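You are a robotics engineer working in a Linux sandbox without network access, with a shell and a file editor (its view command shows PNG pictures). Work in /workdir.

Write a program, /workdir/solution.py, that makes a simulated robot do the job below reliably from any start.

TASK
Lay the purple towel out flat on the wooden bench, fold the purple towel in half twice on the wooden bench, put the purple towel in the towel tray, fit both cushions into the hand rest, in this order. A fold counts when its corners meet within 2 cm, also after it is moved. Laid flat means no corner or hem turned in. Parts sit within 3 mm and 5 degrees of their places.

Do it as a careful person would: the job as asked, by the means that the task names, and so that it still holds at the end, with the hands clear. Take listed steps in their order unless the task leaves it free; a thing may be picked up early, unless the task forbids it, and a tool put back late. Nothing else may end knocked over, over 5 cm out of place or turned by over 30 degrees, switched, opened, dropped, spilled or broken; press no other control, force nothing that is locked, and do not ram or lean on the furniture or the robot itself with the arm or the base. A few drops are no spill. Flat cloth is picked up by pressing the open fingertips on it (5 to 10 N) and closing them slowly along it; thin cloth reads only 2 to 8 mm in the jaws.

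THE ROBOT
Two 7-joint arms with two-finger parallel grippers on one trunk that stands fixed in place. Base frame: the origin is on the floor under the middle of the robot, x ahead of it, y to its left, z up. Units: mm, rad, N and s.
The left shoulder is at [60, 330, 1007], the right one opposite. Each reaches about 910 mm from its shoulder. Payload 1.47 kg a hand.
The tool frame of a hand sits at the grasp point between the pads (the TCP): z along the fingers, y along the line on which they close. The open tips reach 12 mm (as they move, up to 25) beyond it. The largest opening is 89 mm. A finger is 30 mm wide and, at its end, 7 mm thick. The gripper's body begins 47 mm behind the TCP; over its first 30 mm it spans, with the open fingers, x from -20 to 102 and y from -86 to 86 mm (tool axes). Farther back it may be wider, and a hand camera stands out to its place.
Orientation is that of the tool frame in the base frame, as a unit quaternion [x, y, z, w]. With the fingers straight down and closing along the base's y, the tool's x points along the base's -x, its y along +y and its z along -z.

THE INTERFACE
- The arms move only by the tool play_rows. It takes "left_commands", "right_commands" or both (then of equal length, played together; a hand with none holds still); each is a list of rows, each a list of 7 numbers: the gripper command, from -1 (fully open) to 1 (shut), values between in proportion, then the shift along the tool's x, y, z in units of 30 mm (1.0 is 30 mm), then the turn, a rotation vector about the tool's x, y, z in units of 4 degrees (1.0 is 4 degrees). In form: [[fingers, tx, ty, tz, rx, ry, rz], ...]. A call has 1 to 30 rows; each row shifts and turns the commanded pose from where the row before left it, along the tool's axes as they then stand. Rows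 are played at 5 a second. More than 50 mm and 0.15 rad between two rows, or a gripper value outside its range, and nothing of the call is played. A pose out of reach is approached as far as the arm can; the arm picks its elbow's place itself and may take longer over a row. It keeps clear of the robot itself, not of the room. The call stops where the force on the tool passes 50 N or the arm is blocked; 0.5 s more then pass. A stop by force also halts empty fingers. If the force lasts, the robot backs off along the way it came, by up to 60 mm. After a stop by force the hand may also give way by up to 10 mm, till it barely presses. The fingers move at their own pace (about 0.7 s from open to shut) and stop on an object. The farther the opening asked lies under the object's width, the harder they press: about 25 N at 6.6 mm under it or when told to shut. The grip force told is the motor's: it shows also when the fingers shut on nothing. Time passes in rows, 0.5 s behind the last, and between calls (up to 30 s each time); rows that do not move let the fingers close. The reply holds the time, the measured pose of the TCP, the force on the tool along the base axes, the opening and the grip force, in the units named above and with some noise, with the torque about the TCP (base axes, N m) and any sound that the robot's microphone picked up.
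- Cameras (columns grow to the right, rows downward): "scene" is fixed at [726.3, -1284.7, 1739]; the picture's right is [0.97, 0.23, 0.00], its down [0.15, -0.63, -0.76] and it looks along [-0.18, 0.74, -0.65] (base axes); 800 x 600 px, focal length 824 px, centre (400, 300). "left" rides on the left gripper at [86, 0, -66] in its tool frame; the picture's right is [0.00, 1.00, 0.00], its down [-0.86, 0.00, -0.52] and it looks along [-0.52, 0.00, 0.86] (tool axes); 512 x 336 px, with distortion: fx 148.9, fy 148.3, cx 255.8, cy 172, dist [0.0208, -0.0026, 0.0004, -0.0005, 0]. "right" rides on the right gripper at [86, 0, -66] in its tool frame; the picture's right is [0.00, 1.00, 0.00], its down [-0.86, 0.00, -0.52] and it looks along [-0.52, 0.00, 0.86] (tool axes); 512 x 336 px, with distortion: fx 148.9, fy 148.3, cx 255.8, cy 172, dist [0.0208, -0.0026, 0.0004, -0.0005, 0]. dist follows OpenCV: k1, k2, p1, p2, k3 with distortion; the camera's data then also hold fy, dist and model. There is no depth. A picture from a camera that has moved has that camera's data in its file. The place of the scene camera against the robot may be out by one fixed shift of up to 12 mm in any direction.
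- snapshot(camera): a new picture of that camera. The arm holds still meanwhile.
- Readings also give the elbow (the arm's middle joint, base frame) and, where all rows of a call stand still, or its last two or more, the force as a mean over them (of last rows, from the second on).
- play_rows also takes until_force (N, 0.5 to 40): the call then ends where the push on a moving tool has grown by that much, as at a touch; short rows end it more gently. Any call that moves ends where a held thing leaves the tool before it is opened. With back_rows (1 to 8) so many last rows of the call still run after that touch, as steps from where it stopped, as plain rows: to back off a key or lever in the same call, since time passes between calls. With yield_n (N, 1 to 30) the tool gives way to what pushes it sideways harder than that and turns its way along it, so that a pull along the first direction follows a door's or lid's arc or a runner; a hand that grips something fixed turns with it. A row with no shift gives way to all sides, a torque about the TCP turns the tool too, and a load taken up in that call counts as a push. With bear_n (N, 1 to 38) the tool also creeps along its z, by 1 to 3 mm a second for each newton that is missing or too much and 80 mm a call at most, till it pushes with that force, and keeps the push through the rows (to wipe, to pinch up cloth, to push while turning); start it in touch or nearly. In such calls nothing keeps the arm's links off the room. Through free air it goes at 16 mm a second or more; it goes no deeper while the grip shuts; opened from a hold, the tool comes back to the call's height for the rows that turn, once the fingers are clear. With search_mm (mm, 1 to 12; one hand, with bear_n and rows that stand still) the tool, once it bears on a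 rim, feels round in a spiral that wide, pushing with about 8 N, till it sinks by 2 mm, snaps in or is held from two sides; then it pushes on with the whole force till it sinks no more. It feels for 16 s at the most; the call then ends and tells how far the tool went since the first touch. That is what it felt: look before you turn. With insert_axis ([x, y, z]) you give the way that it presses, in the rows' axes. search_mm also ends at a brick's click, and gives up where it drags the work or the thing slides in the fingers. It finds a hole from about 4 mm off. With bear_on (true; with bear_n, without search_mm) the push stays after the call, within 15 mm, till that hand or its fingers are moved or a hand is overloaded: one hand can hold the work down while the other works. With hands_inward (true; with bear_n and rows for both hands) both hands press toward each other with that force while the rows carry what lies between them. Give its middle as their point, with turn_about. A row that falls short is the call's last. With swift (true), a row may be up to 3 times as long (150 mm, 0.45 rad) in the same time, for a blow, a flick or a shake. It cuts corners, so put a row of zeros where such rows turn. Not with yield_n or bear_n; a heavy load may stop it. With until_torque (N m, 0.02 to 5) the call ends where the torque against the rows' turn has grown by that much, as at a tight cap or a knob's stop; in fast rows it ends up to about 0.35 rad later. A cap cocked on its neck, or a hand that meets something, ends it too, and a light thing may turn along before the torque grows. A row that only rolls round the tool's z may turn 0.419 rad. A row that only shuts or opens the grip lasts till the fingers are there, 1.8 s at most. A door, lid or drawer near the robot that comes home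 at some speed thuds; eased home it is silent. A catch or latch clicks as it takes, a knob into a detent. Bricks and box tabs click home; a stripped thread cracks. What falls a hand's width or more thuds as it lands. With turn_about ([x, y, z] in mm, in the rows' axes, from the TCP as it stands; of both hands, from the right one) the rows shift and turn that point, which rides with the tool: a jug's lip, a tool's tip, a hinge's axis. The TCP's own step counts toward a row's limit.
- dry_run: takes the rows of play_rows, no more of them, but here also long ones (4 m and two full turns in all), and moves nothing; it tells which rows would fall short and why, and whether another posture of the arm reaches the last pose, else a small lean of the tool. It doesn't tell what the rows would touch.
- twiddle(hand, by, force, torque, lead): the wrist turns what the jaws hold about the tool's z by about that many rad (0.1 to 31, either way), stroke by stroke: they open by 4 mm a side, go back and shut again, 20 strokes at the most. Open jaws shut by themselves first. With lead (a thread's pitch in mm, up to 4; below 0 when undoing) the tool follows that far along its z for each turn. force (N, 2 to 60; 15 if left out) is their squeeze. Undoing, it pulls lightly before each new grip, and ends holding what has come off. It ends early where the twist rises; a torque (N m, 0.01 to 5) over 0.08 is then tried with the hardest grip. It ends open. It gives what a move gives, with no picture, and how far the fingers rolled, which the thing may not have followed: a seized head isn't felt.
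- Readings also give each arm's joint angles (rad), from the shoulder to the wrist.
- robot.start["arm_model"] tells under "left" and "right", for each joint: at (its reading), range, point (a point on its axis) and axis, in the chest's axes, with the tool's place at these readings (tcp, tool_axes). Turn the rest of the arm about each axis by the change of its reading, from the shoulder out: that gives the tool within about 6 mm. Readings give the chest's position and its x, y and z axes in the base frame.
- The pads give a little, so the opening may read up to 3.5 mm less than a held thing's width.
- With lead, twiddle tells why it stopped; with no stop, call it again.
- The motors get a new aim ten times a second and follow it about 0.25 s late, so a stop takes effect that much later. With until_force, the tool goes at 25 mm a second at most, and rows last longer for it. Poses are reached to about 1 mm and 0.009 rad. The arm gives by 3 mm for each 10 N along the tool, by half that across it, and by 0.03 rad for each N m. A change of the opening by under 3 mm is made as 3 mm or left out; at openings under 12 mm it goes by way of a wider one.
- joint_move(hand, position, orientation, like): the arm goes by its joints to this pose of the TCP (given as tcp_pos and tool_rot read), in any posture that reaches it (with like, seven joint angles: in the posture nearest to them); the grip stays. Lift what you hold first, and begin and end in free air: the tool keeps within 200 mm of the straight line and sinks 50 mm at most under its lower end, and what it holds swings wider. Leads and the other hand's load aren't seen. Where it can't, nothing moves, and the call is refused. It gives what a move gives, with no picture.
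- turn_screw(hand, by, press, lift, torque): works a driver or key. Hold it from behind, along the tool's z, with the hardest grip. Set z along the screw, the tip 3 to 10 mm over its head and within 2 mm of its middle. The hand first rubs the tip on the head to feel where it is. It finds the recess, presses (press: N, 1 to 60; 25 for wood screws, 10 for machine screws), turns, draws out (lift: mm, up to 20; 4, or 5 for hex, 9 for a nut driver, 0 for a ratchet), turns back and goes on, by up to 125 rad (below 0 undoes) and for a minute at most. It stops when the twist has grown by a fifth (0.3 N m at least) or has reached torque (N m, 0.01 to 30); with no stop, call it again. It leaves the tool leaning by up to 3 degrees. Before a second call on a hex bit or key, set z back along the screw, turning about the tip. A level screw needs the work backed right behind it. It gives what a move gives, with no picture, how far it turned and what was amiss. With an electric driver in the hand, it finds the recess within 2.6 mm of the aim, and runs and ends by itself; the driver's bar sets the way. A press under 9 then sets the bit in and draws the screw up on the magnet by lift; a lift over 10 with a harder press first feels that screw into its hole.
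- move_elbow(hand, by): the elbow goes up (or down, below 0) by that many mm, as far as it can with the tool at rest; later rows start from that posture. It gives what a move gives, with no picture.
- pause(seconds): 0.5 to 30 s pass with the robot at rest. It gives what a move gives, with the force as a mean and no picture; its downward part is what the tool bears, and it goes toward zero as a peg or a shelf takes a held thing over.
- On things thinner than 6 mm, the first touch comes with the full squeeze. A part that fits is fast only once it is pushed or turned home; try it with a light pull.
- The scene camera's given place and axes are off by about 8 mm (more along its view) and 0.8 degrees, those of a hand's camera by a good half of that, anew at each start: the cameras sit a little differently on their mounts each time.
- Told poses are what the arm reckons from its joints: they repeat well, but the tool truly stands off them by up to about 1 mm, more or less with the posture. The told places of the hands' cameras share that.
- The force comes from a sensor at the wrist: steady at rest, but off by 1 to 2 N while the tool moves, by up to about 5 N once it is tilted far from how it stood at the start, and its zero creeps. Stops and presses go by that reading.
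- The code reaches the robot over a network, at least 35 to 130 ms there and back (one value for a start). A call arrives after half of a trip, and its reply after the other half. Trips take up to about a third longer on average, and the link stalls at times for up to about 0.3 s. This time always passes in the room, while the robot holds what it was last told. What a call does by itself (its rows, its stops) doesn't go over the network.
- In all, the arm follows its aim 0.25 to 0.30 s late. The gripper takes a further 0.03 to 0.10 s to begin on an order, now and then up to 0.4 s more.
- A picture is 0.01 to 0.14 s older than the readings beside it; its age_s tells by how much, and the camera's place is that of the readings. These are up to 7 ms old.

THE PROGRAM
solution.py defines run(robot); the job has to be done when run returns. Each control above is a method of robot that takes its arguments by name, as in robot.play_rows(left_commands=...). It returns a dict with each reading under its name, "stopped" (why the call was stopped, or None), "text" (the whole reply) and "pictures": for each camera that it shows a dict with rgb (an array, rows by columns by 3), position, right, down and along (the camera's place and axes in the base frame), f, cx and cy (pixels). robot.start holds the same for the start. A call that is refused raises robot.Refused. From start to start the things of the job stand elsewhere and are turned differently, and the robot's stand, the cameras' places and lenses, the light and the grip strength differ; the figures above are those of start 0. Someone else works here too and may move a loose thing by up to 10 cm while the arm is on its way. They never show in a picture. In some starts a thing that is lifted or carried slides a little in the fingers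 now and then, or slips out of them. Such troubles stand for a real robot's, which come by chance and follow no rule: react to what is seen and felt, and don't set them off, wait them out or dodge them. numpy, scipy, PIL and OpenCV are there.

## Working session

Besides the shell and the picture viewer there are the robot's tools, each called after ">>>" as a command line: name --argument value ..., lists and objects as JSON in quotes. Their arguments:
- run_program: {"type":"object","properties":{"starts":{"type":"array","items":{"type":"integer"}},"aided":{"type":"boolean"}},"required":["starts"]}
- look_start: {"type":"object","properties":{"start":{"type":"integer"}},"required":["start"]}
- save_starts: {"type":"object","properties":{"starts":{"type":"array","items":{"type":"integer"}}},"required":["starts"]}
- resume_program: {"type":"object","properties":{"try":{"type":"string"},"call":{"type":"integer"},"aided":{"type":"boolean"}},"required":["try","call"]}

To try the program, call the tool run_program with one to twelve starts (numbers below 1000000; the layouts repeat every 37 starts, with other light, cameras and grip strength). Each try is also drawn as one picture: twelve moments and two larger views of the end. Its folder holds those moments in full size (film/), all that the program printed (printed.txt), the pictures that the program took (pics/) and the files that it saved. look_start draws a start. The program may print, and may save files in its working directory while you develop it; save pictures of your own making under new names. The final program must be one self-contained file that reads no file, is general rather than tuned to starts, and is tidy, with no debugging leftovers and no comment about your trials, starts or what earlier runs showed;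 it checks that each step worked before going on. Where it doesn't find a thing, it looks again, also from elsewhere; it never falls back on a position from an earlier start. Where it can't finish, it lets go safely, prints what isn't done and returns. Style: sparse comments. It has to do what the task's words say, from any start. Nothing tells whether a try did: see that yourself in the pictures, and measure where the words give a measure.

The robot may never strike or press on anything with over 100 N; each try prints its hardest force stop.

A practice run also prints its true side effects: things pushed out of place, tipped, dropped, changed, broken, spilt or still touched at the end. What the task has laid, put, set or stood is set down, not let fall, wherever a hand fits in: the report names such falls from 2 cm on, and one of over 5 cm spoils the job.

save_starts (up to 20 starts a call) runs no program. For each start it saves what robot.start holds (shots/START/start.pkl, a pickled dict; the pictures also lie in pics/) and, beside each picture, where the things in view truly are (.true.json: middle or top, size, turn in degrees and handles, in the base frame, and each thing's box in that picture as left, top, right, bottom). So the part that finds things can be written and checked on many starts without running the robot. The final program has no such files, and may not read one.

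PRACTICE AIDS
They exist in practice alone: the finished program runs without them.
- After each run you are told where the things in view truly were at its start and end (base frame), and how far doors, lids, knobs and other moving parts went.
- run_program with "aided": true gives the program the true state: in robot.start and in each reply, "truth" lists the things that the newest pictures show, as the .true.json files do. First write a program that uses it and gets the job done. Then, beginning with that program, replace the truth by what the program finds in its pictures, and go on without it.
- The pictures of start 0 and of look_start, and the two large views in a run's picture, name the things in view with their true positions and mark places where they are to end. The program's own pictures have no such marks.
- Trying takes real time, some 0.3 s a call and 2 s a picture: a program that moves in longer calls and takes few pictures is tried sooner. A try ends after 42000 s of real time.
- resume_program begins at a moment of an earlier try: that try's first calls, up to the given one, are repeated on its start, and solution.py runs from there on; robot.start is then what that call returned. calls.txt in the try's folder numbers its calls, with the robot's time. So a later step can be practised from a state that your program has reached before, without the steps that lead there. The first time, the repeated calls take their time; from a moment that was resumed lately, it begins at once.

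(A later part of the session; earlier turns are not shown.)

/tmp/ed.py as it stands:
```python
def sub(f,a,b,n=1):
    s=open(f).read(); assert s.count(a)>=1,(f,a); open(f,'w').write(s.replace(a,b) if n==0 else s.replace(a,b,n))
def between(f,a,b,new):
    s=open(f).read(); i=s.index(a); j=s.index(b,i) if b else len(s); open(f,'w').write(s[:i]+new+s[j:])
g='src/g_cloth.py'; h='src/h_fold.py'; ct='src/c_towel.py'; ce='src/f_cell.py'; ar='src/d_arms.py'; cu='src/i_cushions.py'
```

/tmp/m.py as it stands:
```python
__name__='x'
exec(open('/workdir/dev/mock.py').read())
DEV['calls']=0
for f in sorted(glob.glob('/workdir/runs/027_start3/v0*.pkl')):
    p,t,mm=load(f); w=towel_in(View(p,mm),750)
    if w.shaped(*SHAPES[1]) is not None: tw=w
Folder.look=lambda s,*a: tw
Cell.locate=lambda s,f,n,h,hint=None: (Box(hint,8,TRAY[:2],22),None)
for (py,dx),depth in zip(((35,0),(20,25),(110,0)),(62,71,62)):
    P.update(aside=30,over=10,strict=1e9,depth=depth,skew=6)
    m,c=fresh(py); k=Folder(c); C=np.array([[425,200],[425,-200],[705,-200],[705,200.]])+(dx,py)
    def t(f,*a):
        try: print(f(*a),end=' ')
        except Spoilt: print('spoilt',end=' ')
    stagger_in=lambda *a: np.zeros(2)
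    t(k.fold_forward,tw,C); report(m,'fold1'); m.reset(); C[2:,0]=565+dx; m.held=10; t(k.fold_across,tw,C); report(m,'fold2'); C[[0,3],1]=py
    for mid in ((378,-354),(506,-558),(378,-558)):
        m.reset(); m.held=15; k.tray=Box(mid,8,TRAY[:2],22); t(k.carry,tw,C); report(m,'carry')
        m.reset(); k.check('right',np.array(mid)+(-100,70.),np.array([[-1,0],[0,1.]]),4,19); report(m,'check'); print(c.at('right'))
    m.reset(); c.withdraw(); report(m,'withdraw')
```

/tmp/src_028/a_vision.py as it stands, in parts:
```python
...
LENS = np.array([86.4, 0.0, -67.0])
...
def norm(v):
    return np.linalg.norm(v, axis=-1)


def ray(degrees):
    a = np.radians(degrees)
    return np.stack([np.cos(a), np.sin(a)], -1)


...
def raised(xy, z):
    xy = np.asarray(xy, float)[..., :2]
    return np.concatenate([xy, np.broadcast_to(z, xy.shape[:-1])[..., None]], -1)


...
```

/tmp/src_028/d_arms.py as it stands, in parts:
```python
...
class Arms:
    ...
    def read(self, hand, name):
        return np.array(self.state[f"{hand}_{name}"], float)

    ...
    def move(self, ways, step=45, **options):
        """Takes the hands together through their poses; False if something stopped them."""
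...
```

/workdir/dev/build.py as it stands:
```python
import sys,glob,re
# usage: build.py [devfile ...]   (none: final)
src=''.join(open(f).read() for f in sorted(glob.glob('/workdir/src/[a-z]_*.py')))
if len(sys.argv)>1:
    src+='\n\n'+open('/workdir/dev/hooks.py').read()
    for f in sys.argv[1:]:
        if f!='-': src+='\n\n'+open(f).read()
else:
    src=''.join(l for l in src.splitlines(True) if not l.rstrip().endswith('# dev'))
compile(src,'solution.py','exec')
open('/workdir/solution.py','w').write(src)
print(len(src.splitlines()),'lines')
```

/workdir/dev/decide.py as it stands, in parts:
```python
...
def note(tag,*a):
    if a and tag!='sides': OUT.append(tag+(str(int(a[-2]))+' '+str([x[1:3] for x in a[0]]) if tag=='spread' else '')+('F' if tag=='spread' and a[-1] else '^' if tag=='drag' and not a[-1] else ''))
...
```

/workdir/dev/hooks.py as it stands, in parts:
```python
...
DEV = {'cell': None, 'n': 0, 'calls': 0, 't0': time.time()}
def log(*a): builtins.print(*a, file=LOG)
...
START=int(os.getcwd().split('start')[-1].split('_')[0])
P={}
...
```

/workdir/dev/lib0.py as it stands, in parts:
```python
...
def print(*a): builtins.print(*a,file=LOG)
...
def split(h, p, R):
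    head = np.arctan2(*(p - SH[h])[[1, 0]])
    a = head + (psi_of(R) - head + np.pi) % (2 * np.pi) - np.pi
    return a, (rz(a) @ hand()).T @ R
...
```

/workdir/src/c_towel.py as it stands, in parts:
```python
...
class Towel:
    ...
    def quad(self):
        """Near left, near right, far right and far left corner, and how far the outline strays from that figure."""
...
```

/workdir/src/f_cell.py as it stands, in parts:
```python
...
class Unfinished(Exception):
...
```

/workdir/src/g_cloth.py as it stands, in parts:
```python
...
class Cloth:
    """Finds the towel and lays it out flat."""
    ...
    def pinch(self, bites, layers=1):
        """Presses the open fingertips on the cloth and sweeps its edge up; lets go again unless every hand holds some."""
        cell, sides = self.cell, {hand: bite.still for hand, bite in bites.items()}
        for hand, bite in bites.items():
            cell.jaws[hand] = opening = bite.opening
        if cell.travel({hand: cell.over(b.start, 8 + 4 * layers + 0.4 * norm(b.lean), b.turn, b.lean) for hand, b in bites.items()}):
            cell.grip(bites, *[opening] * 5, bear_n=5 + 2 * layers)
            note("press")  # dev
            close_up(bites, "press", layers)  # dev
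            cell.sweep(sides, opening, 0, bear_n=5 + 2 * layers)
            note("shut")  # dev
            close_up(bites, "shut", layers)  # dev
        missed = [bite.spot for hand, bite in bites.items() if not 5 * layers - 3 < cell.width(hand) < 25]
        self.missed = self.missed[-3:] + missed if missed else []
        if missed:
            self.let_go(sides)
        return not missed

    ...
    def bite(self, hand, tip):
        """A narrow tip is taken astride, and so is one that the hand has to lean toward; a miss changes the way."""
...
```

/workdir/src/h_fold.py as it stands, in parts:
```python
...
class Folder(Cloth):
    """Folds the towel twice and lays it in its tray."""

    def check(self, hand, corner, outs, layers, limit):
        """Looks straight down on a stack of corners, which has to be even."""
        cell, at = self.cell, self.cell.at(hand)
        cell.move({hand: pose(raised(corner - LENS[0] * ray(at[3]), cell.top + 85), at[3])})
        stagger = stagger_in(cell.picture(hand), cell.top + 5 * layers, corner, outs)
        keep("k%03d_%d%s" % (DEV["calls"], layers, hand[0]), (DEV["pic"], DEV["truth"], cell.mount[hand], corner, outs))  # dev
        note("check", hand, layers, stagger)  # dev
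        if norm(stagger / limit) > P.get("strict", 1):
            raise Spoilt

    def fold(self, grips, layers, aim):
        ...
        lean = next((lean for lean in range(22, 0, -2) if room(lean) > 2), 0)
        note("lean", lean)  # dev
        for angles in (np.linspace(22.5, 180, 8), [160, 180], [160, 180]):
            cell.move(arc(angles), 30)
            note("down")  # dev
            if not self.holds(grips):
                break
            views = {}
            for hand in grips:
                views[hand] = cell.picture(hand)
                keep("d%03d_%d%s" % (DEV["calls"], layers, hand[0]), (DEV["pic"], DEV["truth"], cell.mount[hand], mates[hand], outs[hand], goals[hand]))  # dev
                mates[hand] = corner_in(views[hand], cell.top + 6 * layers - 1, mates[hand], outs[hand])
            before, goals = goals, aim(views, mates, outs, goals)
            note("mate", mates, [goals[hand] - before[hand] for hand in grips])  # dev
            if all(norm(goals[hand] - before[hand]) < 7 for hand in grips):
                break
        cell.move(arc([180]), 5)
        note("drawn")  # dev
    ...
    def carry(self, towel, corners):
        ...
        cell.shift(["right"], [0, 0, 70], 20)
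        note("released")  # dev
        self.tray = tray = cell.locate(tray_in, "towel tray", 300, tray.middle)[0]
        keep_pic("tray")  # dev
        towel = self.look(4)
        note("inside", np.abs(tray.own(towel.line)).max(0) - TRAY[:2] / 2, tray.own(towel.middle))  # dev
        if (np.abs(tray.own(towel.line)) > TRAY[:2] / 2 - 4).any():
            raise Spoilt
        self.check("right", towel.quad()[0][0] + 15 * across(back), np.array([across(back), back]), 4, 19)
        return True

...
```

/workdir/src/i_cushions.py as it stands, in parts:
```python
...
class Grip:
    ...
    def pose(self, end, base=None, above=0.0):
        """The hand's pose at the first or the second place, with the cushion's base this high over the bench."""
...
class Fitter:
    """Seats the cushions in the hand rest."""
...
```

```bash
cd /workdir && cat > /tmp/e.py <<'EOF'
exec(open('/tmp/ed.py').read())
between(h,"    def check(self","        stagger = stagger_in",'''    def check(self, hand, turn, corner, outs, layers, limit):
        """Looks straight down on a stack of corners, which has to be even."""
        cell = self.cell
        cell.move({hand: pose(raised(corner - LENS[0] * ray(turn), cell.top + 85), turn)})
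''')
sub(h,"""        for hand in grips:
            self.check(hand, mates[hand],""","""        for hand, bite in bites.items():
            self.check(hand, bite.turn, mates[hand],""")
sub(h,'self.check("right", towel.quad()','self.check("right", 125, towel.quad()')
EOF
python3 /tmp/e.py; sed -i "s/k.check('right',/k.check('right',125,/" /tmp/m.py; python3 /tmp/m.py | grep -A1 check | head -8
cat > dev/e16.py <<'EOF'
_carry = Folder.carry
def trial(self, towel, corners):
    DEV['carry'] = 1; DEV['order'] = None; DEV['nc'] = DEV.get('nc', 0) + 1
    P['depth'] = DEPTHS[(ORDER.index(START) + DEV['nc']) % len(DEPTHS)]
    log('V', P['depth'], P['aside'], P['over'], P['high'])
    try:
        done = _carry(self, towel, corners)
        note('last')
    finally:
        DEV['carry'] = 0
    if done and P['again'] and self.cell.state['time_s'] < LIMIT - 100:
        log('AGAIN'); raise Spoilt
    return done
Folder.carry = trial
_look = Cloth.look
def timed(self, *a):
    if self.cell.state['time_s'] > LIMIT and not DEV.get('carry'): raise Unfinished('time')
    return _look(self, *a)
Cloth.look = timed
_fit = Fitter.fit
def fit(self):
    P['things'] = 1; _fit(self); log('FITTED')
Fitter.fit = fit
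_run = run
def run(robot):
    n = ORDER.index(START)
    P.update(aside=30, over=10, high=55, skew=6, strict=1e9, again=n % 3 != 0, askew=(0, 90)[n // 2 % 2])
    log('place', P)
    try:
        _run(robot)
    except Exception:
        log(traceback.format_exc())
    note('end')
ORDER = [0, 3, 6, 10, 15, 17, 26, 27, 28, 31, 32, 33]; LIMIT = 400; DEPTHS = (62, 71)
EOF
python3 dev/build.py dev/e16.py; cp -r src /tmp/src_029
```

```text
check slack [117, 374] near 643 rows 19 roll 130 ymax 205 low 805
[ 328. -355.  825.  125.    0.    0.]
--
check slack [117, 161] near 819 rows 19 roll 155 ymax 205 low 805
[ 456. -559.  825.  125.    0.   -0.]
--
check slack [117, 250] near 830 rows 19 roll 165 ymax 205 low 805
[ 328. -559.  825.  125.    0.    0.]
1535 lines
```

>>> run_program --starts '[0,3,6,10,15,17,26,27,28,31,32,33]' --aided true

```text
start 0: the program ran to its end; ended at 349 s after 187 calls; force stops 0; side effects: none; picture: runs/029_start0/film.png
truly, at the start (base frame, mm): purple towel middle [491.0, 141.0, 762.0], its own corners [[407.0, 194.0, 743.0], [494.0, 86.0, 743.0], [607.0, 109.0, 743.0], [438.0, 219.0, 755.0]], 26% lying open; wooden bench top [730.0, -145.0, 740.0], turned 90.0 degrees; mani tray top [500.0, -501.0, 744.0], turned -94.0 degrees; hand rest middle [845.0, -401.0, 769.0], turned -79.0 degrees; cushion middle [708.0, -434.0, 756.0], turned -70.0 degrees; cushion middle [711.0, -568.0, 756.0], turned -34.0 degrees; towel tray middle [500.0, -501.0, 751.0], turned -94.0 degrees
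truly, at the end (base frame, mm): purple towel middle [500.0, -494.0, 758.0], its own corners [[414.0, -429.0, 752.0], [410.0, -413.0, 760.0], [419.0, -425.0, 770.0], [412.0, -432.0, 747.0]], 25% lying open; wooden bench top [730.0, -145.0, 740.0], turned 90.0 degrees; mani tray top [500.0, -501.0, 744.0], turned -94.0 degrees; hand rest middle [845.0, -402.0, 769.0], turned -78.0 degrees; cushion middle [855.0, -447.0, 806.0], turned -78.0 degrees; cushion middle [835.0, -357.0, 806.0], turned -78.0 degrees; towel tray middle [500.0, -501.0, 751.0], turned -94.0 degrees

start 3: the program ran to its end; ended at 429 s after 233 calls; force stops 0; side effects: none; picture: runs/029_start3/film.png
truly, at the start (base frame, mm): purple towel middle [473.0, 315.0, 763.0], its own corners [[389.0, 372.0, 743.0], [473.0, 262.0, 743.0], [588.0, 283.0, 743.0], [430.0, 395.0, 749.0]], 25% lying open; wooden bench top [630.0, -45.0, 740.0], turned 90.0 degrees; mani tray top [404.0, -390.0, 744.0], turned -93.0 degrees; hand rest middle [698.0, -374.0, 769.0], turned -96.0 degrees; cushion middle [597.0, -315.0, 756.0], turned -84.0 degrees; cushion middle [589.0, -460.0, 756.0], turned -90.0 degrees; towel tray middle [404.0, -390.0, 751.0], turned -93.0 degrees
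truly, at the end (base frame, mm): purple towel middle [474.0, -48.0, 753.0], its own corners [[406.0, -137.0, 743.0], [398.0, -127.0, 767.0], [398.0, -141.0, 754.0], [420.0, -140.0, 749.0]], 27% lying open; wooden bench top [630.0, -45.0, 740.0], turned 90.0 degrees; mani tray top [404.0, -390.0, 744.0], turned -93.0 degrees; hand rest middle [698.0, -374.0, 769.0], turned -96.0 degrees; cushion middle [597.0, -315.0, 756.0], turned -84.0 degrees; cushion middle [589.0, -460.0, 756.0], turned -90.0 degrees; towel tray middle [404.0, -390.0, 751.0], turned -93.0 degrees
Stopped (time): the towel is not folded twice and in its tray, and the cushions are not both in the hand rest.

start 6: the program ran to its end; ended at 414 s after 210 calls; force stops 0; side effects: none; picture: runs/029_start6/film.png
truly, at the start (base frame, mm): purple towel middle [505.0, 283.0, 761.0], its own corners [[425.0, 347.0, 743.0], [492.0, 228.0, 743.0], [610.0, 222.0, 743.0], [519.0, 432.0, 743.0]], 29% lying open; wooden bench top [730.0, -95.0, 740.0], turned 90.0 degrees; mani tray top [504.0, -473.0, 744.0], turned -92.0 degrees; hand rest middle [846.0, -408.0, 769.0], turned 37.0 degrees; cushion middle [692.0, -368.0, 756.0], turned -80.0 degrees; cushion middle [693.0, -515.0, 756.0], turned -84.0 degrees; towel tray middle [504.0, -473.0, 751.0], turned -92.0 degrees
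truly, at the end (base frame, mm): purple towel middle [560.0, 18.0, 743.0], its own corners [[440.0, -187.0, 743.0], [413.0, 208.0, 743.0], [687.0, 221.0, 746.0], [706.0, -166.0, 752.0]], 100% lying open; wooden bench top [730.0, -95.0, 740.0], turned 90.0 degrees; mani tray top [504.0, -473.0, 744.0], turned -92.0 degrees; hand rest middle [846.0, -408.0, 769.0], turned 37.0 degrees; cushion middle [692.0, -368.0, 756.0], turned -80.0 degrees; cushion middle [693.0, -515.0, 756.0], turned -84.0 degrees; towel tray middle [504.0, -473.0, 751.0], turned -92.0 degrees
Stopped (time): the towel is not folded twice and in its tray, and the cushions are not both in the hand rest.

start 10: the program ran to its end; ended at 304 s after 169 calls; force stops 0; side effects: none; picture: runs/029_start10/film.png
truly, at the start (base frame, mm): purple towel middle [433.0, 198.0, 763.0], its own corners [[352.0, 258.0, 743.0], [432.0, 145.0, 743.0], [546.0, 176.0, 746.0], [390.0, 277.0, 750.0]], 25% lying open; wooden bench top [680.0, -145.0, 740.0], turned 90.0 degrees; mani tray top [466.0, -504.0, 744.0], turned -90.0 degrees; hand rest middle [757.0, -530.0, 769.0], turned -100.0 degrees; cushion middle [653.0, -440.0, 756.0], turned -87.0 degrees; cushion middle [655.0, -569.0, 756.0], turned -87.0 degrees; towel tray middle [466.0, -504.0, 751.0], turned -90.0 degrees
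truly, at the end (base frame, mm): purple towel middle [460.0, -503.0, 757.0], its own corners [[359.0, -439.0, 758.0], [367.0, -453.0, 753.0], [367.0, -437.0, 748.0], [376.0, -439.0, 769.0]], 25% lying open; wooden bench top [680.0, -145.0, 740.0], turned 90.0 degrees; mani tray top [466.0, -505.0, 744.0], turned -90.0 degrees; hand rest middle [756.0, -530.0, 769.0], turned -100.0 degrees; cushion middle [748.0, -577.0, 806.0], turned -100.0 degrees; cushion middle [765.0, -484.0, 806.0], turned -100.0 degrees; towel tray middle [466.0, -505.0, 751.0], turned -90.0 degrees

start 15: the program ran to its end; ended at 410 s after 196 calls; force stops 0; side effects: none; picture: runs/029_start15/film.png
truly, at the start (base frame, mm): purple towel middle [414.0, 284.0, 762.0], its own corners [[361.0, 370.0, 743.0], [388.0, 232.0, 743.0], [500.0, 198.0, 743.0], [403.0, 375.0, 752.0]], 25% lying open; wooden bench top [630.0, -145.0, 740.0], turned 90.0 degrees; mani tray top [387.0, -527.0, 744.0], turned -91.0 degrees; hand rest middle [746.0, -396.0, 769.0], turned 129.0 degrees; cushion middle [586.0, -427.0, 756.0], turned -103.0 degrees; cushion middle [630.0, -599.0, 756.0], turned -65.0 degrees; towel tray middle [387.0, -527.0, 751.0], turned -91.0 degrees
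truly, at the end (base frame, mm): purple towel middle [425.0, 29.0, 750.0], its own corners [[480.0, 51.0, 743.0], [473.0, -188.0, 743.0], [598.0, -23.0, 743.0], [352.0, 258.0, 743.0]], 59% lying open; wooden bench top [630.0, -145.0, 740.0], turned 90.0 degrees; mani tray top [387.0, -527.0, 744.0], turned -91.0 degrees; hand rest middle [746.0, -396.0, 769.0], turned 129.0 degrees; cushion middle [586.0, -427.0, 756.0], turned -103.0 degrees; cushion middle [630.0, -599.0, 756.0], turned -65.0 degrees; towel tray middle [387.0, -527.0, 751.0], turned -91.0 degrees
Stopped (time): the towel is not folded twice and in its tray, and the cushions are not both in the hand rest.

start 17: the program ran to its end; ended at 410 s after 208 calls; force stops 0; side effects: none; picture: runs/029_start17/film.png
truly, at the start (base frame, mm): purple towel middle [458.0, 207.0, 762.0], its own corners [[377.0, 268.0, 743.0], [456.0, 155.0, 743.0], [568.0, 192.0, 743.0], [422.0, 286.0, 756.0]], 25% lying open; wooden bench top [630.0, -145.0, 740.0], turned 90.0 degrees; mani tray top [407.0, -512.0, 744.0], turned -95.0 degrees; hand rest middle [740.0, -446.0, 769.0], turned -137.0 degrees; cushion middle [595.0, -430.0, 756.0], turned -90.0 degrees; cushion middle [595.0, -550.0, 756.0], turned -90.0 degrees; towel tray middle [407.0, -512.0, 751.0], turned -95.0 degrees
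truly, at the end (base frame, mm): purple towel middle [641.0, 33.0, 747.0], its own corners [[562.0, -152.0, 743.0], [586.0, 237.0, 746.0], [568.0, 216.0, 747.0], [665.0, -80.0, 766.0]], 51% lying open; wooden bench top [630.0, -145.0, 740.0], turned 90.0 degrees; mani tray top [407.0, -512.0, 744.0], turned -95.0 degrees; hand rest middle [740.0, -446.0, 769.0], turned -137.0 degrees; cushion middle [595.0, -430.0, 756.0], turned -90.0 degrees; cushion middle [595.0, -550.0, 756.0], turned -90.0 degrees; towel tray middle [407.0, -512.0, 751.0], turned -95.0 degrees
Stopped (time): the towel is not folded twice and in its tray, and the cushions are not both in the hand rest.

start 26: the program ran to its end; ended at 312 s after 164 calls; force stops 0; side effects: none; picture: runs/029_start26/film.png
truly, at the start (base frame, mm): purple towel middle [491.0, 193.0, 762.0], its own corners [[408.0, 249.0, 743.0], [491.0, 139.0, 743.0], [605.0, 165.0, 744.0], [443.0, 269.0, 759.0]], 25% lying open; wooden bench top [680.0, -145.0, 740.0], turned 90.0 degrees; mani tray top [452.0, -517.0, 744.0], turned -91.0 degrees; hand rest middle [769.0, -447.0, 769.0], turned -94.0 degrees; cushion middle [644.0, -380.0, 756.0], turned 89.0 degrees; cushion middle [664.0, -575.0, 756.0], turned -77.0 degrees; towel tray middle [452.0, -517.0, 751.0], turned -91.0 degrees
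truly, at the end (base frame, mm): purple towel middle [443.0, -509.0, 762.0], its own corners [[352.0, -440.0, 755.0], [356.0, -457.0, 753.0], [352.0, -445.0, 747.0], [371.0, -439.0, 768.0]], 22% lying open; wooden bench top [680.0, -145.0, 740.0], turned 90.0 degrees; mani tray top [452.0, -517.0, 744.0], turned -91.0 degrees; hand rest middle [769.0, -448.0, 769.0], turned -94.0 degrees; cushion middle [765.0, -494.0, 806.0], turned 86.0 degrees; cushion middle [772.0, -401.0, 806.0], turned -94.0 degrees; towel tray middle [452.0, -517.0, 751.0], turned -91.0 degrees

start 27: the program ran to its end; ended at 417 s after 204 calls; force stops 0; side effects: none; picture: runs/029_start27/film.png
truly, at the start (base frame, mm): purple towel middle [401.0, 227.0, 762.0], its own corners [[353.0, 313.0, 743.0], [374.0, 174.0, 743.0], [492.0, 150.0, 747.0], [394.0, 318.0, 756.0]], 26% lying open; wooden bench top [630.0, -145.0, 740.0], turned 90.0 degrees; mani tray top [410.0, -501.0, 744.0], turned -90.0 degrees; hand rest middle [700.0, -430.0, 769.0], turned -88.0 degrees; cushion middle [608.0, -419.0, 756.0], turned -82.0 degrees; cushion middle [602.0, -587.0, 756.0], turned -77.0 degrees; towel tray middle [410.0, -501.0, 751.0], turned -90.0 degrees
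truly, at the end (base frame, mm): purple towel middle [487.0, 43.0, 750.0], its own corners [[473.0, -194.0, 761.0], [412.0, 56.0, 746.0], [455.0, 272.0, 743.0], [419.0, 64.0, 759.0]], 41% lying open; wooden bench top [630.0, -145.0, 740.0], turned 90.0 degrees; mani tray top [410.0, -501.0, 744.0], turned -90.0 degrees; hand rest middle [700.0, -430.0, 769.0], turned -88.0 degrees; cushion middle [608.0, -419.0, 756.0], turned -82.0 degrees; cushion middle [602.0, -587.0, 756.0], turned -77.0 degrees; towel tray middle [410.0, -501.0, 751.0], turned -90.0 degrees
Stopped (time): the towel is not folded twice and in its tray, and the cushions are not both in the hand rest.

start 28: the program ran to its end; ended at 414 s after 200 calls; force stops 0; side effects: none; picture: runs/029_start28/film.png
truly, at the start (base frame, mm): purple towel middle [476.0, 199.0, 762.0], its own corners [[392.0, 253.0, 743.0], [479.0, 146.0, 743.0], [592.0, 173.0, 744.0], [424.0, 276.0, 750.0]], 25% lying open; wooden bench top [630.0, -145.0, 740.0], turned 90.0 degrees; mani tray top [378.0, -513.0, 744.0], turned -93.0 degrees; hand rest middle [742.0, -401.0, 769.0], turned -107.0 degrees; cushion middle [599.0, -429.0, 756.0], turned -105.0 degrees; cushion middle [610.0, -576.0, 756.0], turned -52.0 degrees; towel tray middle [378.0, -513.0, 751.0], turned -93.0 degrees
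truly, at the end (base frame, mm): purple towel middle [429.0, 37.0, 750.0], its own corners [[550.0, -97.0, 744.0], [433.0, 270.0, 751.0], [388.0, 49.0, 743.0], [459.0, -185.0, 743.0]], 59% lying open; wooden bench top [630.0, -145.0, 740.0], turned 90.0 degrees; mani tray top [378.0, -513.0, 744.0], turned -93.0 degrees; hand rest middle [742.0, -401.0, 769.0], turned -107.0 degrees; cushion middle [599.0, -429.0, 756.0], turned -105.0 degrees; cushion middle [610.0, -576.0, 756.0], turned -52.0 degrees; towel tray middle [378.0, -513.0, 751.0], turned -93.0 degrees
Stopped (time): the towel is not folded twice and in its tray, and the cushions are not both in the hand rest.

start 31: the program ran to its end; ended at 337 s after 169 calls; force stops 0; side effects: none; picture: runs/029_start31/film.png
truly, at the start (base frame, mm): purple towel middle [431.0, 245.0, 762.0], its own corners [[365.0, 317.0, 743.0], [414.0, 191.0, 743.0], [535.0, 182.0, 748.0], [444.0, 394.0, 743.0]], 28% lying open; wooden bench top [630.0, -145.0, 740.0], turned 90.0 degrees; mani tray top [390.0, -513.0, 744.0], turned -100.0 degrees; hand rest middle [737.0, -399.0, 769.0], turned 79.0 degrees; cushion middle [605.0, -382.0, 756.0], turned -78.0 degrees; cushion middle [621.0, -576.0, 756.0], turned -63.0 degrees; towel tray middle [390.0, -513.0, 751.0], turned -100.0 degrees
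truly, at the end (base frame, mm): purple towel middle [385.0, -511.0, 758.0], its own corners [[303.0, -426.0, 761.0], [303.0, -435.0, 755.0], [305.0, -436.0, 747.0], [320.0, -432.0, 766.0]], 25% lying open; wooden bench top [630.0, -145.0, 740.0], turned 90.0 degrees; mani tray top [390.0, -513.0, 744.0], turned -100.0 degrees; hand rest middle [733.0, -397.0, 769.0], turned 77.0 degrees; cushion middle [723.0, -442.0, 806.0], turned 78.0 degrees; cushion middle [744.0, -353.0, 806.0], turned 77.0 degrees; towel tray middle [390.0, -513.0, 751.0], turned -100.0 degrees

start 32: the program ran to its end; ended at 408 s after 201 calls; force stops 0; side effects: none; picture: runs/029_start32/film.png
truly, at the start (base frame, mm): purple towel middle [445.0, 223.0, 763.0], its own corners [[393.0, 311.0, 743.0], [418.0, 172.0, 743.0], [539.0, 158.0, 746.0], [437.0, 313.0, 751.0]], 25% lying open; wooden bench top [630.0, -145.0, 740.0], turned 90.0 degrees; mani tray top [400.0, -490.0, 744.0], turned -90.0 degrees; hand rest middle [736.0, -522.0, 769.0], turned -9.0 degrees; cushion middle [603.0, -383.0, 756.0], turned 60.0 degrees; cushion middle [588.0, -552.0, 756.0], turned -93.0 degrees; towel tray middle [400.0, -490.0, 751.0], turned -90.0 degrees
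truly, at the end (base frame, mm): purple towel middle [480.0, 42.0, 747.0], its own corners [[458.0, -197.0, 749.0], [528.0, 181.0, 752.0], [460.0, 276.0, 743.0], [453.0, -58.0, 743.0]], 56% lying open; wooden bench top [630.0, -145.0, 740.0], turned 90.0 degrees; mani tray top [400.0, -490.0, 744.0], turned -90.0 degrees; hand rest middle [736.0, -522.0, 769.0], turned -9.0 degrees; cushion middle [603.0, -383.0, 756.0], turned 60.0 degrees; cushion middle [588.0, -552.0, 756.0], turned -93.0 degrees; towel tray middle [400.0, -490.0, 751.0], turned -90.0 degrees
Stopped (time): the towel is not folded twice and in its tray, and the cushions are not both in the hand rest.

start 33: the program ran to its end; ended at 500 s after 280 calls; force stops 0; side effects: none; picture: runs/029_start33/film.png
truly, at the start (base frame, mm): purple towel middle [500.0, 375.0, 762.0], its own corners [[429.0, 444.0, 743.0], [489.0, 320.0, 743.0], [604.0, 308.0, 743.0], [468.0, 460.0, 748.0]], 26% lying open; wooden bench top [730.0, 5.0, 740.0], turned 90.0 degrees; mani tray top [506.0, -354.0, 744.0], turned -92.0 degrees; hand rest middle [838.0, -376.0, 769.0], turned 74.0 degrees; cushion middle [725.0, -272.0, 756.0], turned -95.0 degrees; cushion middle [719.0, -387.0, 756.0], turned -82.0 degrees; towel tray middle [506.0, -354.0, 751.0], turned -92.0 degrees
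truly, at the end (base frame, mm): purple towel middle [506.0, -358.0, 760.0], its own corners [[414.0, -308.0, 747.0], [425.0, -288.0, 769.0], [405.0, -291.0, 758.0], [418.0, -300.0, 749.0]], 25% lying open; wooden bench top [730.0, 5.0, 740.0], turned 90.0 degrees; mani tray top [506.0, -354.0, 744.0], turned -92.0 degrees; hand rest middle [838.0, -376.0, 769.0], turned 74.0 degrees; cushion middle [850.0, -330.0, 806.0], turned -106.0 degrees; cushion middle [826.0, -420.0, 806.0], turned -106.0 degrees; towel tray middle [506.0, -354.0, 751.0], turned -92.0 degrees
```

```bash
cd /workdir; for s in 0 3 6 10 15 17 26 27 28 31 32 33; do echo "== $s"; grep -E '^(V |S (down|shut|turned|gate|over|released)|\* (check|inside|spoilt)|AGAIN|FITTED|Trace)' runs/029_start$s/log.txt | sed -e 's/ at \[[^]]*\]//' -e 's/ z \[.*//' -e 's/spread //' | tr -d ',' | sed 's/\[ */[/g' | tr '\n' '|' | sed 's/|S /|/g; s/\* //g; s/|V /\nV /g; s/|AGAIN/\nAGAIN/g'; echo; done
```

```text
== 0
check left 2 [0.5 1.5]|check right 2 [0. 0.]|check left 4 [16.   0.5]
V 71 30 10 55|inside [-32.3 -26.9] [0.4 -9.2]|check right 4 [10.5 13. ]|FITTED|
== 3
check left 2 [9.5 0. ]|check right 2 [0. 0.]|check left 4 [12.5  2. ]
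V 62 30 10 55|inside [-28.2 -33.4] [-5.2  0.7]|check right 4 [13.5  3.5]
AGAIN|spoilt 2|check left 2 [2.5 0. ]|check right 2 [0. 19.]|check left 4 [14.  1.]|
== 6
check left 2 [0. 0.]|check right 2 [0. 3.]|check left 4 [20.5  1.5]
V 71 30 10 55|inside [-28.  -34.3] [-2.3  2.3]|check right 4 [15.5  2.5]
AGAIN|spoilt 2|
== 10
check left 2 [0. 0.]|check right 2 [0.5 2. ]|check left 4 [12.5  1. ]
V 62 30 10 55|inside [-35.9 -38.9] [-2.6  0.4]|check right 4 [14.5  2.5]|FITTED|
== 15
check left 2 [0.  0.5]|check right 2 [5.5 5. ]|check left 4 [24.   0.5]
V 71 30 10 55|inside [-28.8 -33.5] [-3.8  4.6]|check right 4 [19.5  0. ]
AGAIN|spoilt 2|
== 17
check left 2 [0.  0.5]|check right 2 [0.5 0. ]|check left 4 [20.   0.5]
V 62 30 10 55|inside [-29.7 -33.4] [-3.4  5.5]|check right 4 [19.   0.5]
AGAIN|spoilt 2|
== 26
check left 2 [5.5 0. ]|check right 2 [1. 7.]|check left 4 [16.  1.]
V 71 30 10 55|inside [-28.4 -32.8] [5.7 -8.8]|check right 4 [17.5  0. ]|FITTED|
== 27
check left 2 [0. 0.]|check right 2 [0. 0.]|check left 4 [inf inf]|spoilt 1|
== 28
check left 2 [0. 0.]|check right 2 [0.5 0. ]|check left 4 [14.5  0.5]
V 71 30 10 55|inside [-26.8 -31.8] [-1.9  8.2]|check right 4 [16.  1.]
AGAIN|spoilt 2|
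== 31
check left 2 [0. 0.]|check right 2 [0. 0.]|check left 4 [17.5  0.5]
V 62 30 10 55|inside [-25.5 -36.3] [-1.9  2.6]|check right 4 [18.   1.5]|FITTED|
== 32
check left 2 [0. 0.]|check right 2 [0.  0.5]|check left 4 [15.  1.]
V 71 30 10 55|inside [-23.6 -27.6] [-3.1  8.9]|check right 4 [16.  2.]
AGAIN|spoilt 2|
== 33
check left 2 [5. 0.]|check right 2 [0.5 0. ]|check left 4 [14.   0.5]
V 62 30 10 55|inside [-33.8 -34.3] [-4.7  3.1]|check right 4 [16.5  0.5]
AGAIN|spoilt 2|check left 2 [6.5 0. ]|check right 2 [0.  0.5]|check left 4 [19.5  0.5]
V 71 30 10 55|inside [-25.3 -34.4] [6.1 4.7]|check right 4 [22.  0.]|FITTED|
```

```bash
cd /workdir && grep -A32 '^V ' runs/029_start10/log.txt | cut -c1-200
```

```text
V 62 30 10 55
* raise right 8 0.44
[112] down t=200.2 wall=1335 r [534.6 -98.5 763.3  86.4  -8.6   0.6] sw2 F[ 0.2 -0.8  4.2] w78.4 g1
       T [[414, -162, 759], [422, -155, 748], [422, -150, 743], [417, -152, 769]] open 0.27 top 779
[114] shut t=206.4 wall=1493 r [514.7 -96.5 771.4  86.6 -25.1   1.4] sw1 F[-2.1  0.1  7.1] w17.2 g27
       T [[413, -161, 758], [422, -154, 748], [423, -149, 743], [414, -149, 767]] open 0.23 top 794
[115] turned t=211.7 wall=1627 r [ 537.1 -137.   783.2   -9.1    4.8   27.6] sw6 F[ 0.8 -0.8  1.4] w14.4 g19
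       T [[454, -53, 757], [463, -60, 749], [466, -60, 743], [467, -50, 765]] open 0.22 top 812
[116] gate t=214.7 wall=1683 r [ 432.1 -340.4  816.5   -9.8    4.6   27.5] sw1 F[ 1.  -0.7  0.6] w14.4 g19
       T [[358, -257, 753], [366, -268, 748], [369, -261, 743], [372, -253, 761]] open 0.20 top 845
[117] over t=217.3 wall=1731 r [ 434.3 -489.2  815.7   -9.6    4.6   27.6] sw8 F[ 0.7 -1.3  0.8] w14.4 g20
       T [[358, -407, 757], [366, -421, 753], [367, -406, 748], [374, -401, 768]] open 0.20 top 844
[118] in t=219.3 wall=1768 r [ 433.5 -544.8  778.8   -9.7    5.5   31. ] sw14 F[0.8 0.8 5. ] w14.8 g21
       T [[360, -442, 758], [368, -456, 753], [368, -440, 748], [377, -442, 770]] open 0.23 top 806
[119] opened t=222.3 wall=1816 r [ 429.  -558.5  771.6   -9.3    1.9   12.2] sw13 F[ 0.4 -0.3  1.6] w66.0 g0
       T [[359, -439, 758], [367, -453, 753], [367, -437, 748], [376, -439, 769]] open 0.25 top 787
[120] released t=223.7 wall=1827 r [ 429.  -558.2  841.5   -9.5    1.9   12.1] sw7 F[ 0.3 -0.6  0.2] w65.7 g0
       T [[359, -439, 758], [367, -453, 753], [367, -437, 748], [376, -439, 769]] open 0.25 top 786
* raise right 5 -0.62
[126] look v07 area 0.22 [([366, -572], 0.08), ([554, -571], 0.12), ([561, -431], 0.8), ([381, -434], 0.95)]
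       T [[359, -439, 758], [367, -453, 753], [367, -437, 748], [376, -439, 769]] open 0.25 top 786
* inside [-35.9 -38.9] [-2.6  0.4]
* check right 4 [14.5  2.5]
[128] last t=232.9 wall=1856 r [ 414.6 -507.5  824.6  125.2   -0.     0.2] sw0 F[ 0.1 -0.8  0.4] w88.8 g0
       T [[359, -439, 758], [367, -453, 753], [367, -437, 748], [376, -439, 769]] open 0.25 top 786
* pockets [ 758.  -529.7] 80.5 0.8 []
* grip 1 10 (180, 180) 26
* seen [ 652.7 -439.9] 92.5 0.8 [0.5 1.5]
[139] closed t=251.5 wall=1914 r [ 650.8 -440.4  775.9    2.5   10.1    0.5] sw0 F[ 1.6 -1.6  3.4] w70.9 g19
       Q rest [757.0, -530.0, 769.0] -100.0 t0 c[655.0, -440.0, 757.0] -87.0 t0 rel[ -70.9 -116.1] c[655.0, -569.0, 756.0] -87.0 t0 rel[ 56.1 -93.7]
[141] above t=256.7 wall=1934 r [ 746.9 -574.5  850.7   -9.3   10.2   -1.6] sw2 F[-0.2 -0.6 -0.3] w71.2 g17
       Q rest [757.0, -530.0, 769.0] -100.0 t0 c[751.0, -575.0, 832.0] -99.0 t0 rel[45.4  1.9] c[655.0, -569.0, 756.0] -87.0 t0 rel[ 56.1 -93.7]
   TXT[142] ['touch']
```

```bash
cd /workdir && cat > dev/ca.py <<'EOF'
import sys,glob,re,ast,numpy as np
def ray(a): return np.array([np.cos(np.radians(a)),np.sin(np.radians(a))])
rows=[]
for r in sys.argv[1:]:
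  for f in sorted(glob.glob('/workdir/runs/%s_start*/log.txt'%r),key=lambda f:int(f.split('start')[1].split('/')[0])):
    L=open(f).read().split('\n'); s=f.split('start')[1].split('/')[0]
    def T(i):
        return np.array(ast.literal_eval(re.search(r'T (\[\[.*\]\])',L[i]).group(1)),float)
    for i,l in enumerate(L):
        if not l.startswith('V '): continue
        j=max(k for k in range(i) if ' T [[' in L[k]); C=T(j)
        a=int(np.argmin(C[:,2])); o=[a,3-a,(3-a)^1,a^1]
        def show(C,ang):
            B=np.array([ray(ang),ray(ang-90)]); D=np.linalg.norm(C[:,None,:2]-C[:,:2],axis=-1).max()
            return '%2.0f '%D+' '.join('%3.0f,%3.0f'%tuple(B@(C[k,:2]-C[o[0],:2])) for k in o[1:])
        out=['%2s %-14s'%(s,l[2:]),show(C,-90)]; w=[]; t0=None
        for k in range(i+1,len(L)):
            m=re.match(r'\[\d+\] (\w+) .* r \[([^\]]*)\].* w([\d.]+)',L[k])
            if L[k].startswith('* check'): out.append(re.sub(r' +',' ',L[k][15:])); break
            if not m or ' T [[' not in L[k+1]: continue
            t=float(m.group(2).split()[3]); t0=t if t0 is None else t0
            if m.group(1) in('shut','turned','over'): w.append(m.group(3))
            if m.group(1) in ('shut','released') or (m.group(1)=='gate' and 'g' in sys.argv[0]): out.append(show(T(k+1),-90+(t-t0+(10 if m.group(1)=='released' else 0))))
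        print(' | '.join(out),' '.join(w))
EOF
python3 dev/ca.py 029
```

```text
 0 71 30 10 55    | 19  -3,  7   8, 17  -7, 17 | 20  -3,  7   7, 19  -8, 17 | 19  -2,  3   3, 19  -7,  7 |  [10.5 13. ] 16.0 13.6 13.6
 3 62 30 10 55    | 18   6,  1  12, 14   1,  8 | 19   5,  2  11, 15   0, 10 | 21   5,  0  10, 19  -4, 15 |  [13.5 3.5] 20.1 14.8 14.5
 6 71 30 10 55    | 13   4, -3   9,  9  -3,  3 | 14   3, -3   9, 10  -4,  5 | 20  -3,-15  -0,  5 -17, -2 |  [15.5 2.5] 16.4 14.0 14.0
10 62 30 10 55    | 15   5,  1  12,  9   2,  6 | 16   5,  1  12, 10  -0,  9 | 17   1,-16   8, -1  -9, -3 |  [14.5 2.5] 17.2 14.4 14.4
15 71 30 10 55    | 16  -9, -4   5,  4  -9,  1 | 16  -9, -3   5,  4 -10,  1 | 19  -8,-10   6, -2 -13, -2 |  [19.5 0. ] 15.2 13.6 13.6
17 62 30 10 55    | 17   2,  3   7, 15  -4, 15 | 16   3,  3   7, 14  -5, 12 | 19   1,  2   5,  9 -14,  8 |  [19. 0.5] 13.7 13.0 13.0
26 71 30 10 55    | 14  -1, -5   5,  8  -9,  7 | 14  -1, -5   4,  8  -9,  7 | 23  -4,-12  -0,  5 -19,  6 |  [17.5 0. ] 14.0 13.2 13.2
28 71 30 10 55    | 18   5,  1  13, 13   1, 11 | 18   4,  0  13, 13  -1, 11 | 21   1,  3   3, 19 -13, 16 |  [16. 1.] 16.3 15.4 15.4
31 62 30 10 55    | 16   4,  3   9, 13  -5,  7 | 16   4,  3   9, 13  -5,  6 | 18   2,  1   3, 10 -15,  5 |  [18. 1.5] 14.3 13.2 13.2
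32 71 30 10 55    | 17   4,  2   9, 14  -3, 10 | 16   3,  2   8, 14  -4,  8 | 17   5,  0   8, 15  -9, 10 |  [16. 2.] 15.9 14.9 14.9
33 62 30 10 55    | 15   4,  2   8, 13  -4, 12 | 15   4,  2   8, 13  -4, 12 | 22   6, -4  11, 12  -8, 13 |  [16.5 0.5] 17.6 14.8 14.8
33 71 30 10 55    | 18  -1,  3  15, 10  -1, 16 | 18  -2,  3  14, 11  -3, 14 | 23  -4,  8   9, 17 -11, 20 |  [22. 0.] 16.4 15.6 15.6
```

```bash
cd /workdir && cat dev/fo.py | head -30; python3 dev/ca.py 028 | cut -c1-120; grep -B48 '^V ' runs/029_start31/log.txt | cut -c1-170 | grep -v TXT
```

```text
# fold errors: fo.py run...   fold 1: upper-lower at left, right; fold 2: layers 2,3,4 against 1
import sys,re,glob,numpy as np
for r in sys.argv[1:]:
  for d in sorted(glob.glob('/workdir/runs/%s_start*'%r),key=lambda s:int(re.findall(r'start(\d+)',s)[0])):
    L=open(d+'/log.txt').read().split('\n'); order=None; out=''; last=None; w=''
    for i,l in enumerate(L[:-1]):
        if ' shut t=' in l: w=','.join(m for m in re.findall(r'w([\d.]+) g',l) if float(m)<80)
        if l.startswith('V '): out+=' '+l[2:].strip()[:1]+':'
        if ' look v' not in l and not l.startswith('R ') or not L[i+1].startswith('       T'): continue
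        C=np.array(eval(re.search(r'\[\[.*\]\]',L[i+1]).group(0))); D=np.linalg.norm(C[:,None,:2]-C[:,:2],axis=-1)
        if last is not None and np.abs(C-last).max()<3: continue
        last=C
        if order is None and D[0,3]<45 and D[1,2]<45 and D[0,1]>350 and 'mate' in ''.join(L[i-22:i]):
            P=sorted([sorted(p,key=lambda k:C[k,2]) for p in ((0,3),(1,2))],key=lambda p:-C[p[0],1]); order=P[1]+P[0][::-1]
            out+=' F1 L%3d%4d R%3d%4d'%(*(C[P[0][1]]-C[P[0][0]])[:2],*(C[P[1][1]]-C[P[1][0]])[:2])
        elif order is not None and D.max()<170:
            m=np.array(eval(re.search(r'\[\(\[.*',l).group(0)),object)[:,0].tolist() if ' look v' in l else None
            R=(C[order[1:]]-C[order[0]])[:,:2]
            if 'towel in tray' in l or l.startswith('R '): R=R[:,::-1]*(-1,1)
            out+=' w%s'%w+' (%s)=%d'%('|'.join('%d,%d'%tuple(x) for x in R),D.max())
        else: order=None
    print(d[14:].replace('start',''),out)
 2 58 52 18       | 12  -0,  1  -0,  2 -11, -2 | 18  -0,  1  -0,  1 -11,-13 | 46   4,-24   8,-28 -10,-45 13.5 9.2 9.2
 4 48 40 12       | 13   3,  3   4,  9  -8,  5 | 13   3,  2   4, 10  -8,  8 | 19   4,-19   7, -5  -8, -6 16.8 14.0 14.0
 7 58 40 12       | 12   1,  0   4,  0  -8, -1 | 12   1, -1   5, -1  -7, -4 | 23   4,-17   9,-20  -8,-22 14.3 9.9 9.9
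 9 48 52 18       | 14   4, -1   5,  4  -9,  1 | 15   4, -1   6,  2  -8, -3 | 22  -2,-12   4,-14 -13,-17 16.8 13.6 13.6
11 58 52 18       | 11   0, -3   3,  0  -7, -4 | 15  -1, -2   2,  0 -12, -4 | 20   3,-12   6,-11 -14,-12 16.0 13.6 13.6
18 58 40 12       | 22   6, -3  15, -2  -6,  6 | 23   6, -3  15, -3  -6,  6 | 20  11,-16  16,-12  -3, -6 16.1 14.4 14.4
20 48 52 18       | 14  -2, -0  -1,  2 -14, -0 | 15  -2,  1  -1,  2 -15, -1 | 37  -7,-16  -4,-22 -20,-31 14.4 10.1 10.1
22 58 52 18       | 14   0, -3  -0,  3 -12,  4 | 13   1, -4  -0,  3 -11,  2 | 18  -2,-17   0,-10 -13,-12 18.8 12.9 12.9
25 48 40 12       | 12   2,  3   4,  2  -7, -2 | 14   2,  2   4,  2  -9, -2 | 20   4, -2   1, -4 -15, -8 14.4 12.0 12.0
29 58 40 12       | 16   6,  2   4,  7 -10,  5 | 16   7,  2   5,  7  -9,  3 | 21   8, -7   5, -5 -13, -6 14.8 14.0 14.0
[56] look v04 area 0.99 [([414, -144], 0.89), ([696, -163], 0.72), ([726, 228], 0.58), ([454, 258], 0.87)]
       T [[722, 225, 752], [695, -159, 747], [418, -140, 745], [459, 252, 750]] open 1.00 top 752
* sides [405.3 282.9 394.8 273.1] 4.7 1.01
* raise left 11 -0.22
[60] press t=139.5 wall=927 l [713.2 213.9 766.7  84.3   0.1   0.1] sw23 F[-1.6  1.   6.2] w47.5 g2 r [ 685.8 -142.3  766.7  -93.3    0.     0.2] sw7 F[-0.4 -0.3  5.7] w4
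       T [[725, 226, 749], [694, -159, 749], [418, -140, 745], [459, 252, 750]] open 1.00 top 750
[63] shut t=142.1 wall=971 l [692.6 215.4 768.5  84.7   0.5  -0.3] sw22 F[ 0.8 -0.5  7. ] w4.4 g28 r [ 664.8 -140.1  768.6  -93.5    0.2   -0. ] sw7 F[-1.8 -0.9  7.6] w5.
       T [[694, 225, 755], [665, -152, 748], [422, -141, 745], [458, 251, 750]] open 0.94 top 756
* lean 22
[66] down t=146.2 wall=1026 l [483.4 235.7 777.2  84.   21.5  -2.5] sw5 F[-0.4 -6.1  1. ] w4.0 g28 r [ 448.5 -127.5  779.9  -93.2   21.6   -0.9] sw2 F[0.1 5.2 0.3] w4.8 g
       T [[490, 245, 765], [456, -139, 762], [422, -141, 745], [463, 250, 750]] open 0.51 top 768
* mate {'left': array([458.7, 248.7]), 'right': array([ 421.3, -142.2])} [array([ 1. , -8.6]), array([-7.1, -6.1])]
[69] down t=147.7 wall=1047 l [487.9 228.3 783.3  84.1  21.8  -1.9] sw5 F[-1.4 -6.7  2.8] w4.0 g28 r [ 443.5 -134.7  782.9  -93.6   22.1   -1.3] sw0 F[0.5 6.1 0.6] w4.8 g
       T [[494, 238, 772], [451, -147, 765], [417, -141, 745], [462, 249, 750]] open 0.51 top 772
* mate {'left': array([458.5, 250. ]), 'right': array([ 416.7, -143.1])} [array([-0.5, -0.4]), array([-4.4,  0.1])]
[72] drawn t=148.7 wall=1063 l [486.3 228.2 781.3  84.1  22.   -2.3] sw5 F[-0.8 -6.5  0.6] w4.0 g28 r [ 438.5 -134.3  781.9  -93.6   22.1   -1.3] sw0 F[0.9 5.8 0.5] w4.8 
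       T [[493, 237, 770], [447, -146, 764], [413, -140, 745], [468, 247, 750]] open 0.51 top 770
[73] opened t=150.8 wall=1082 l [466.8 233.8 789.6  85.1  22.   -1.8] sw4 F[ 0.3 -0.4  0.5] w55.2 g0 r [ 416.5 -137.3  787.9  -93.6   21.7   -1.7] sw0 F[-0.2 -0.7  0.7] w
       T [[464, 250, 756], [414, -141, 754], [414, -138, 744], [467, 249, 749]] open 0.51 top 759
[74] released t=152.6 wall=1087 l [458.6 233.7 864.4  84.4  -0.2   0.3] sw1 F[ 0.4 -0.1 -0.3] w55.2 g0 r [ 407.9 -136.9  863.2  -93.3    0.2   -0. ] sw3 F[-0.5 -0.2  0.3]
       T [[464, 250, 756], [414, -141, 754], [414, -138, 744], [467, 249, 749]] open 0.51 top 759
* check left 2 [0. 0.]
* check right 2 [0. 0.]
* raise right 2 -0.71
* raise right 7 -0.48
[83] look v05 area 0.50 [([409, -147], 0.82), ([548, -160], 0.67), ([598, 243], 0.28), ([463, 258], 0.74)]
       T [[464, 250, 756], [414, -141, 754], [414, -138, 744], [467, 249, 749]] open 0.51 top 759
* sides [406.  139.7 405.9 140. ] 5.1 1.03
[86] press t=167.6 wall=1138 l [488.5 235.2 766.1  -7.3  -0.   -2.2] sw3 F[-1.6 -0.8  6.6] w58.1 g2
       T [[465, 250, 756], [414, -140, 754], [414, -138, 744], [468, 249, 749]] open 0.51 top 759
[88] shut t=169.7 wall=1192 l [487.4 209.9 770.4  -7.1   0.6  -2.2] sw4 F[1.2 1.4 8.3] w7.7 g26
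       T [[466, 211, 776], [411, -135, 754], [412, -135, 744], [475, 214, 759]] open 0.48 top 776
* lean 22
[90] down t=174.2 wall=1286 l [ 434.6 -118.4  780.5   -7.2    2.6   22.3] sw15 F[-1.6  0.2  7.6] w7.7 g26
       T [[413, -118, 783], [414, -131, 757], [415, -131, 748], [422, -110, 771]] open 0.26 top 810
* stripe 99 69.16095258370191
* mate {'left': array([ 427.2, -137.8])} [array([0.1, 0.7])]
[92] drawn t=175.5 wall=1317 l [ 436.4 -114.3  781.4   -7.4    2.5   21.6] sw15 F[-2.3 -1.2  8.2] w7.3 g25
       T [[415, -114, 784], [415, -129, 757], [416, -130, 748], [424, -107, 772]] open 0.25 top 810
[93] opened t=177.9 wall=1360 l [ 435.8 -137.8  782.8   -7.     2.4   22.2] sw15 F[ 0.1  0.4 -0.1] w74.4 g0
       T [[404, -160, 757], [414, -155, 751], [417, -151, 744], [410, -146, 764]] open 0.28 top 779
[94] released t=179.5 wall=1373 l [ 434.8 -144.5  857.4   -7.1    0.2   -0.1] sw15 F[ 0.4  0.2 -0.4] w74.4 g0
       T [[404, -160, 757], [414, -155, 751], [417, -151, 744], [410, -146, 764]] open 0.28 top 779
* check left 4 [17.5  0.5]
[103] look v06 area 0.27 [([402, -161], 0.52), ([532, -169], 0.0), ([551, -146], 0.0), ([559, 26], 0.52), ([413, 45], 0.22)]
       T [[404, -160, 757], [414, -155, 751], [417, -151, 744], [410, -146, 764]] open 0.28 top 779
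* sides [208.6 141.9 197.5 145.2] 7.3 1.03
V 62 30 10 55
```

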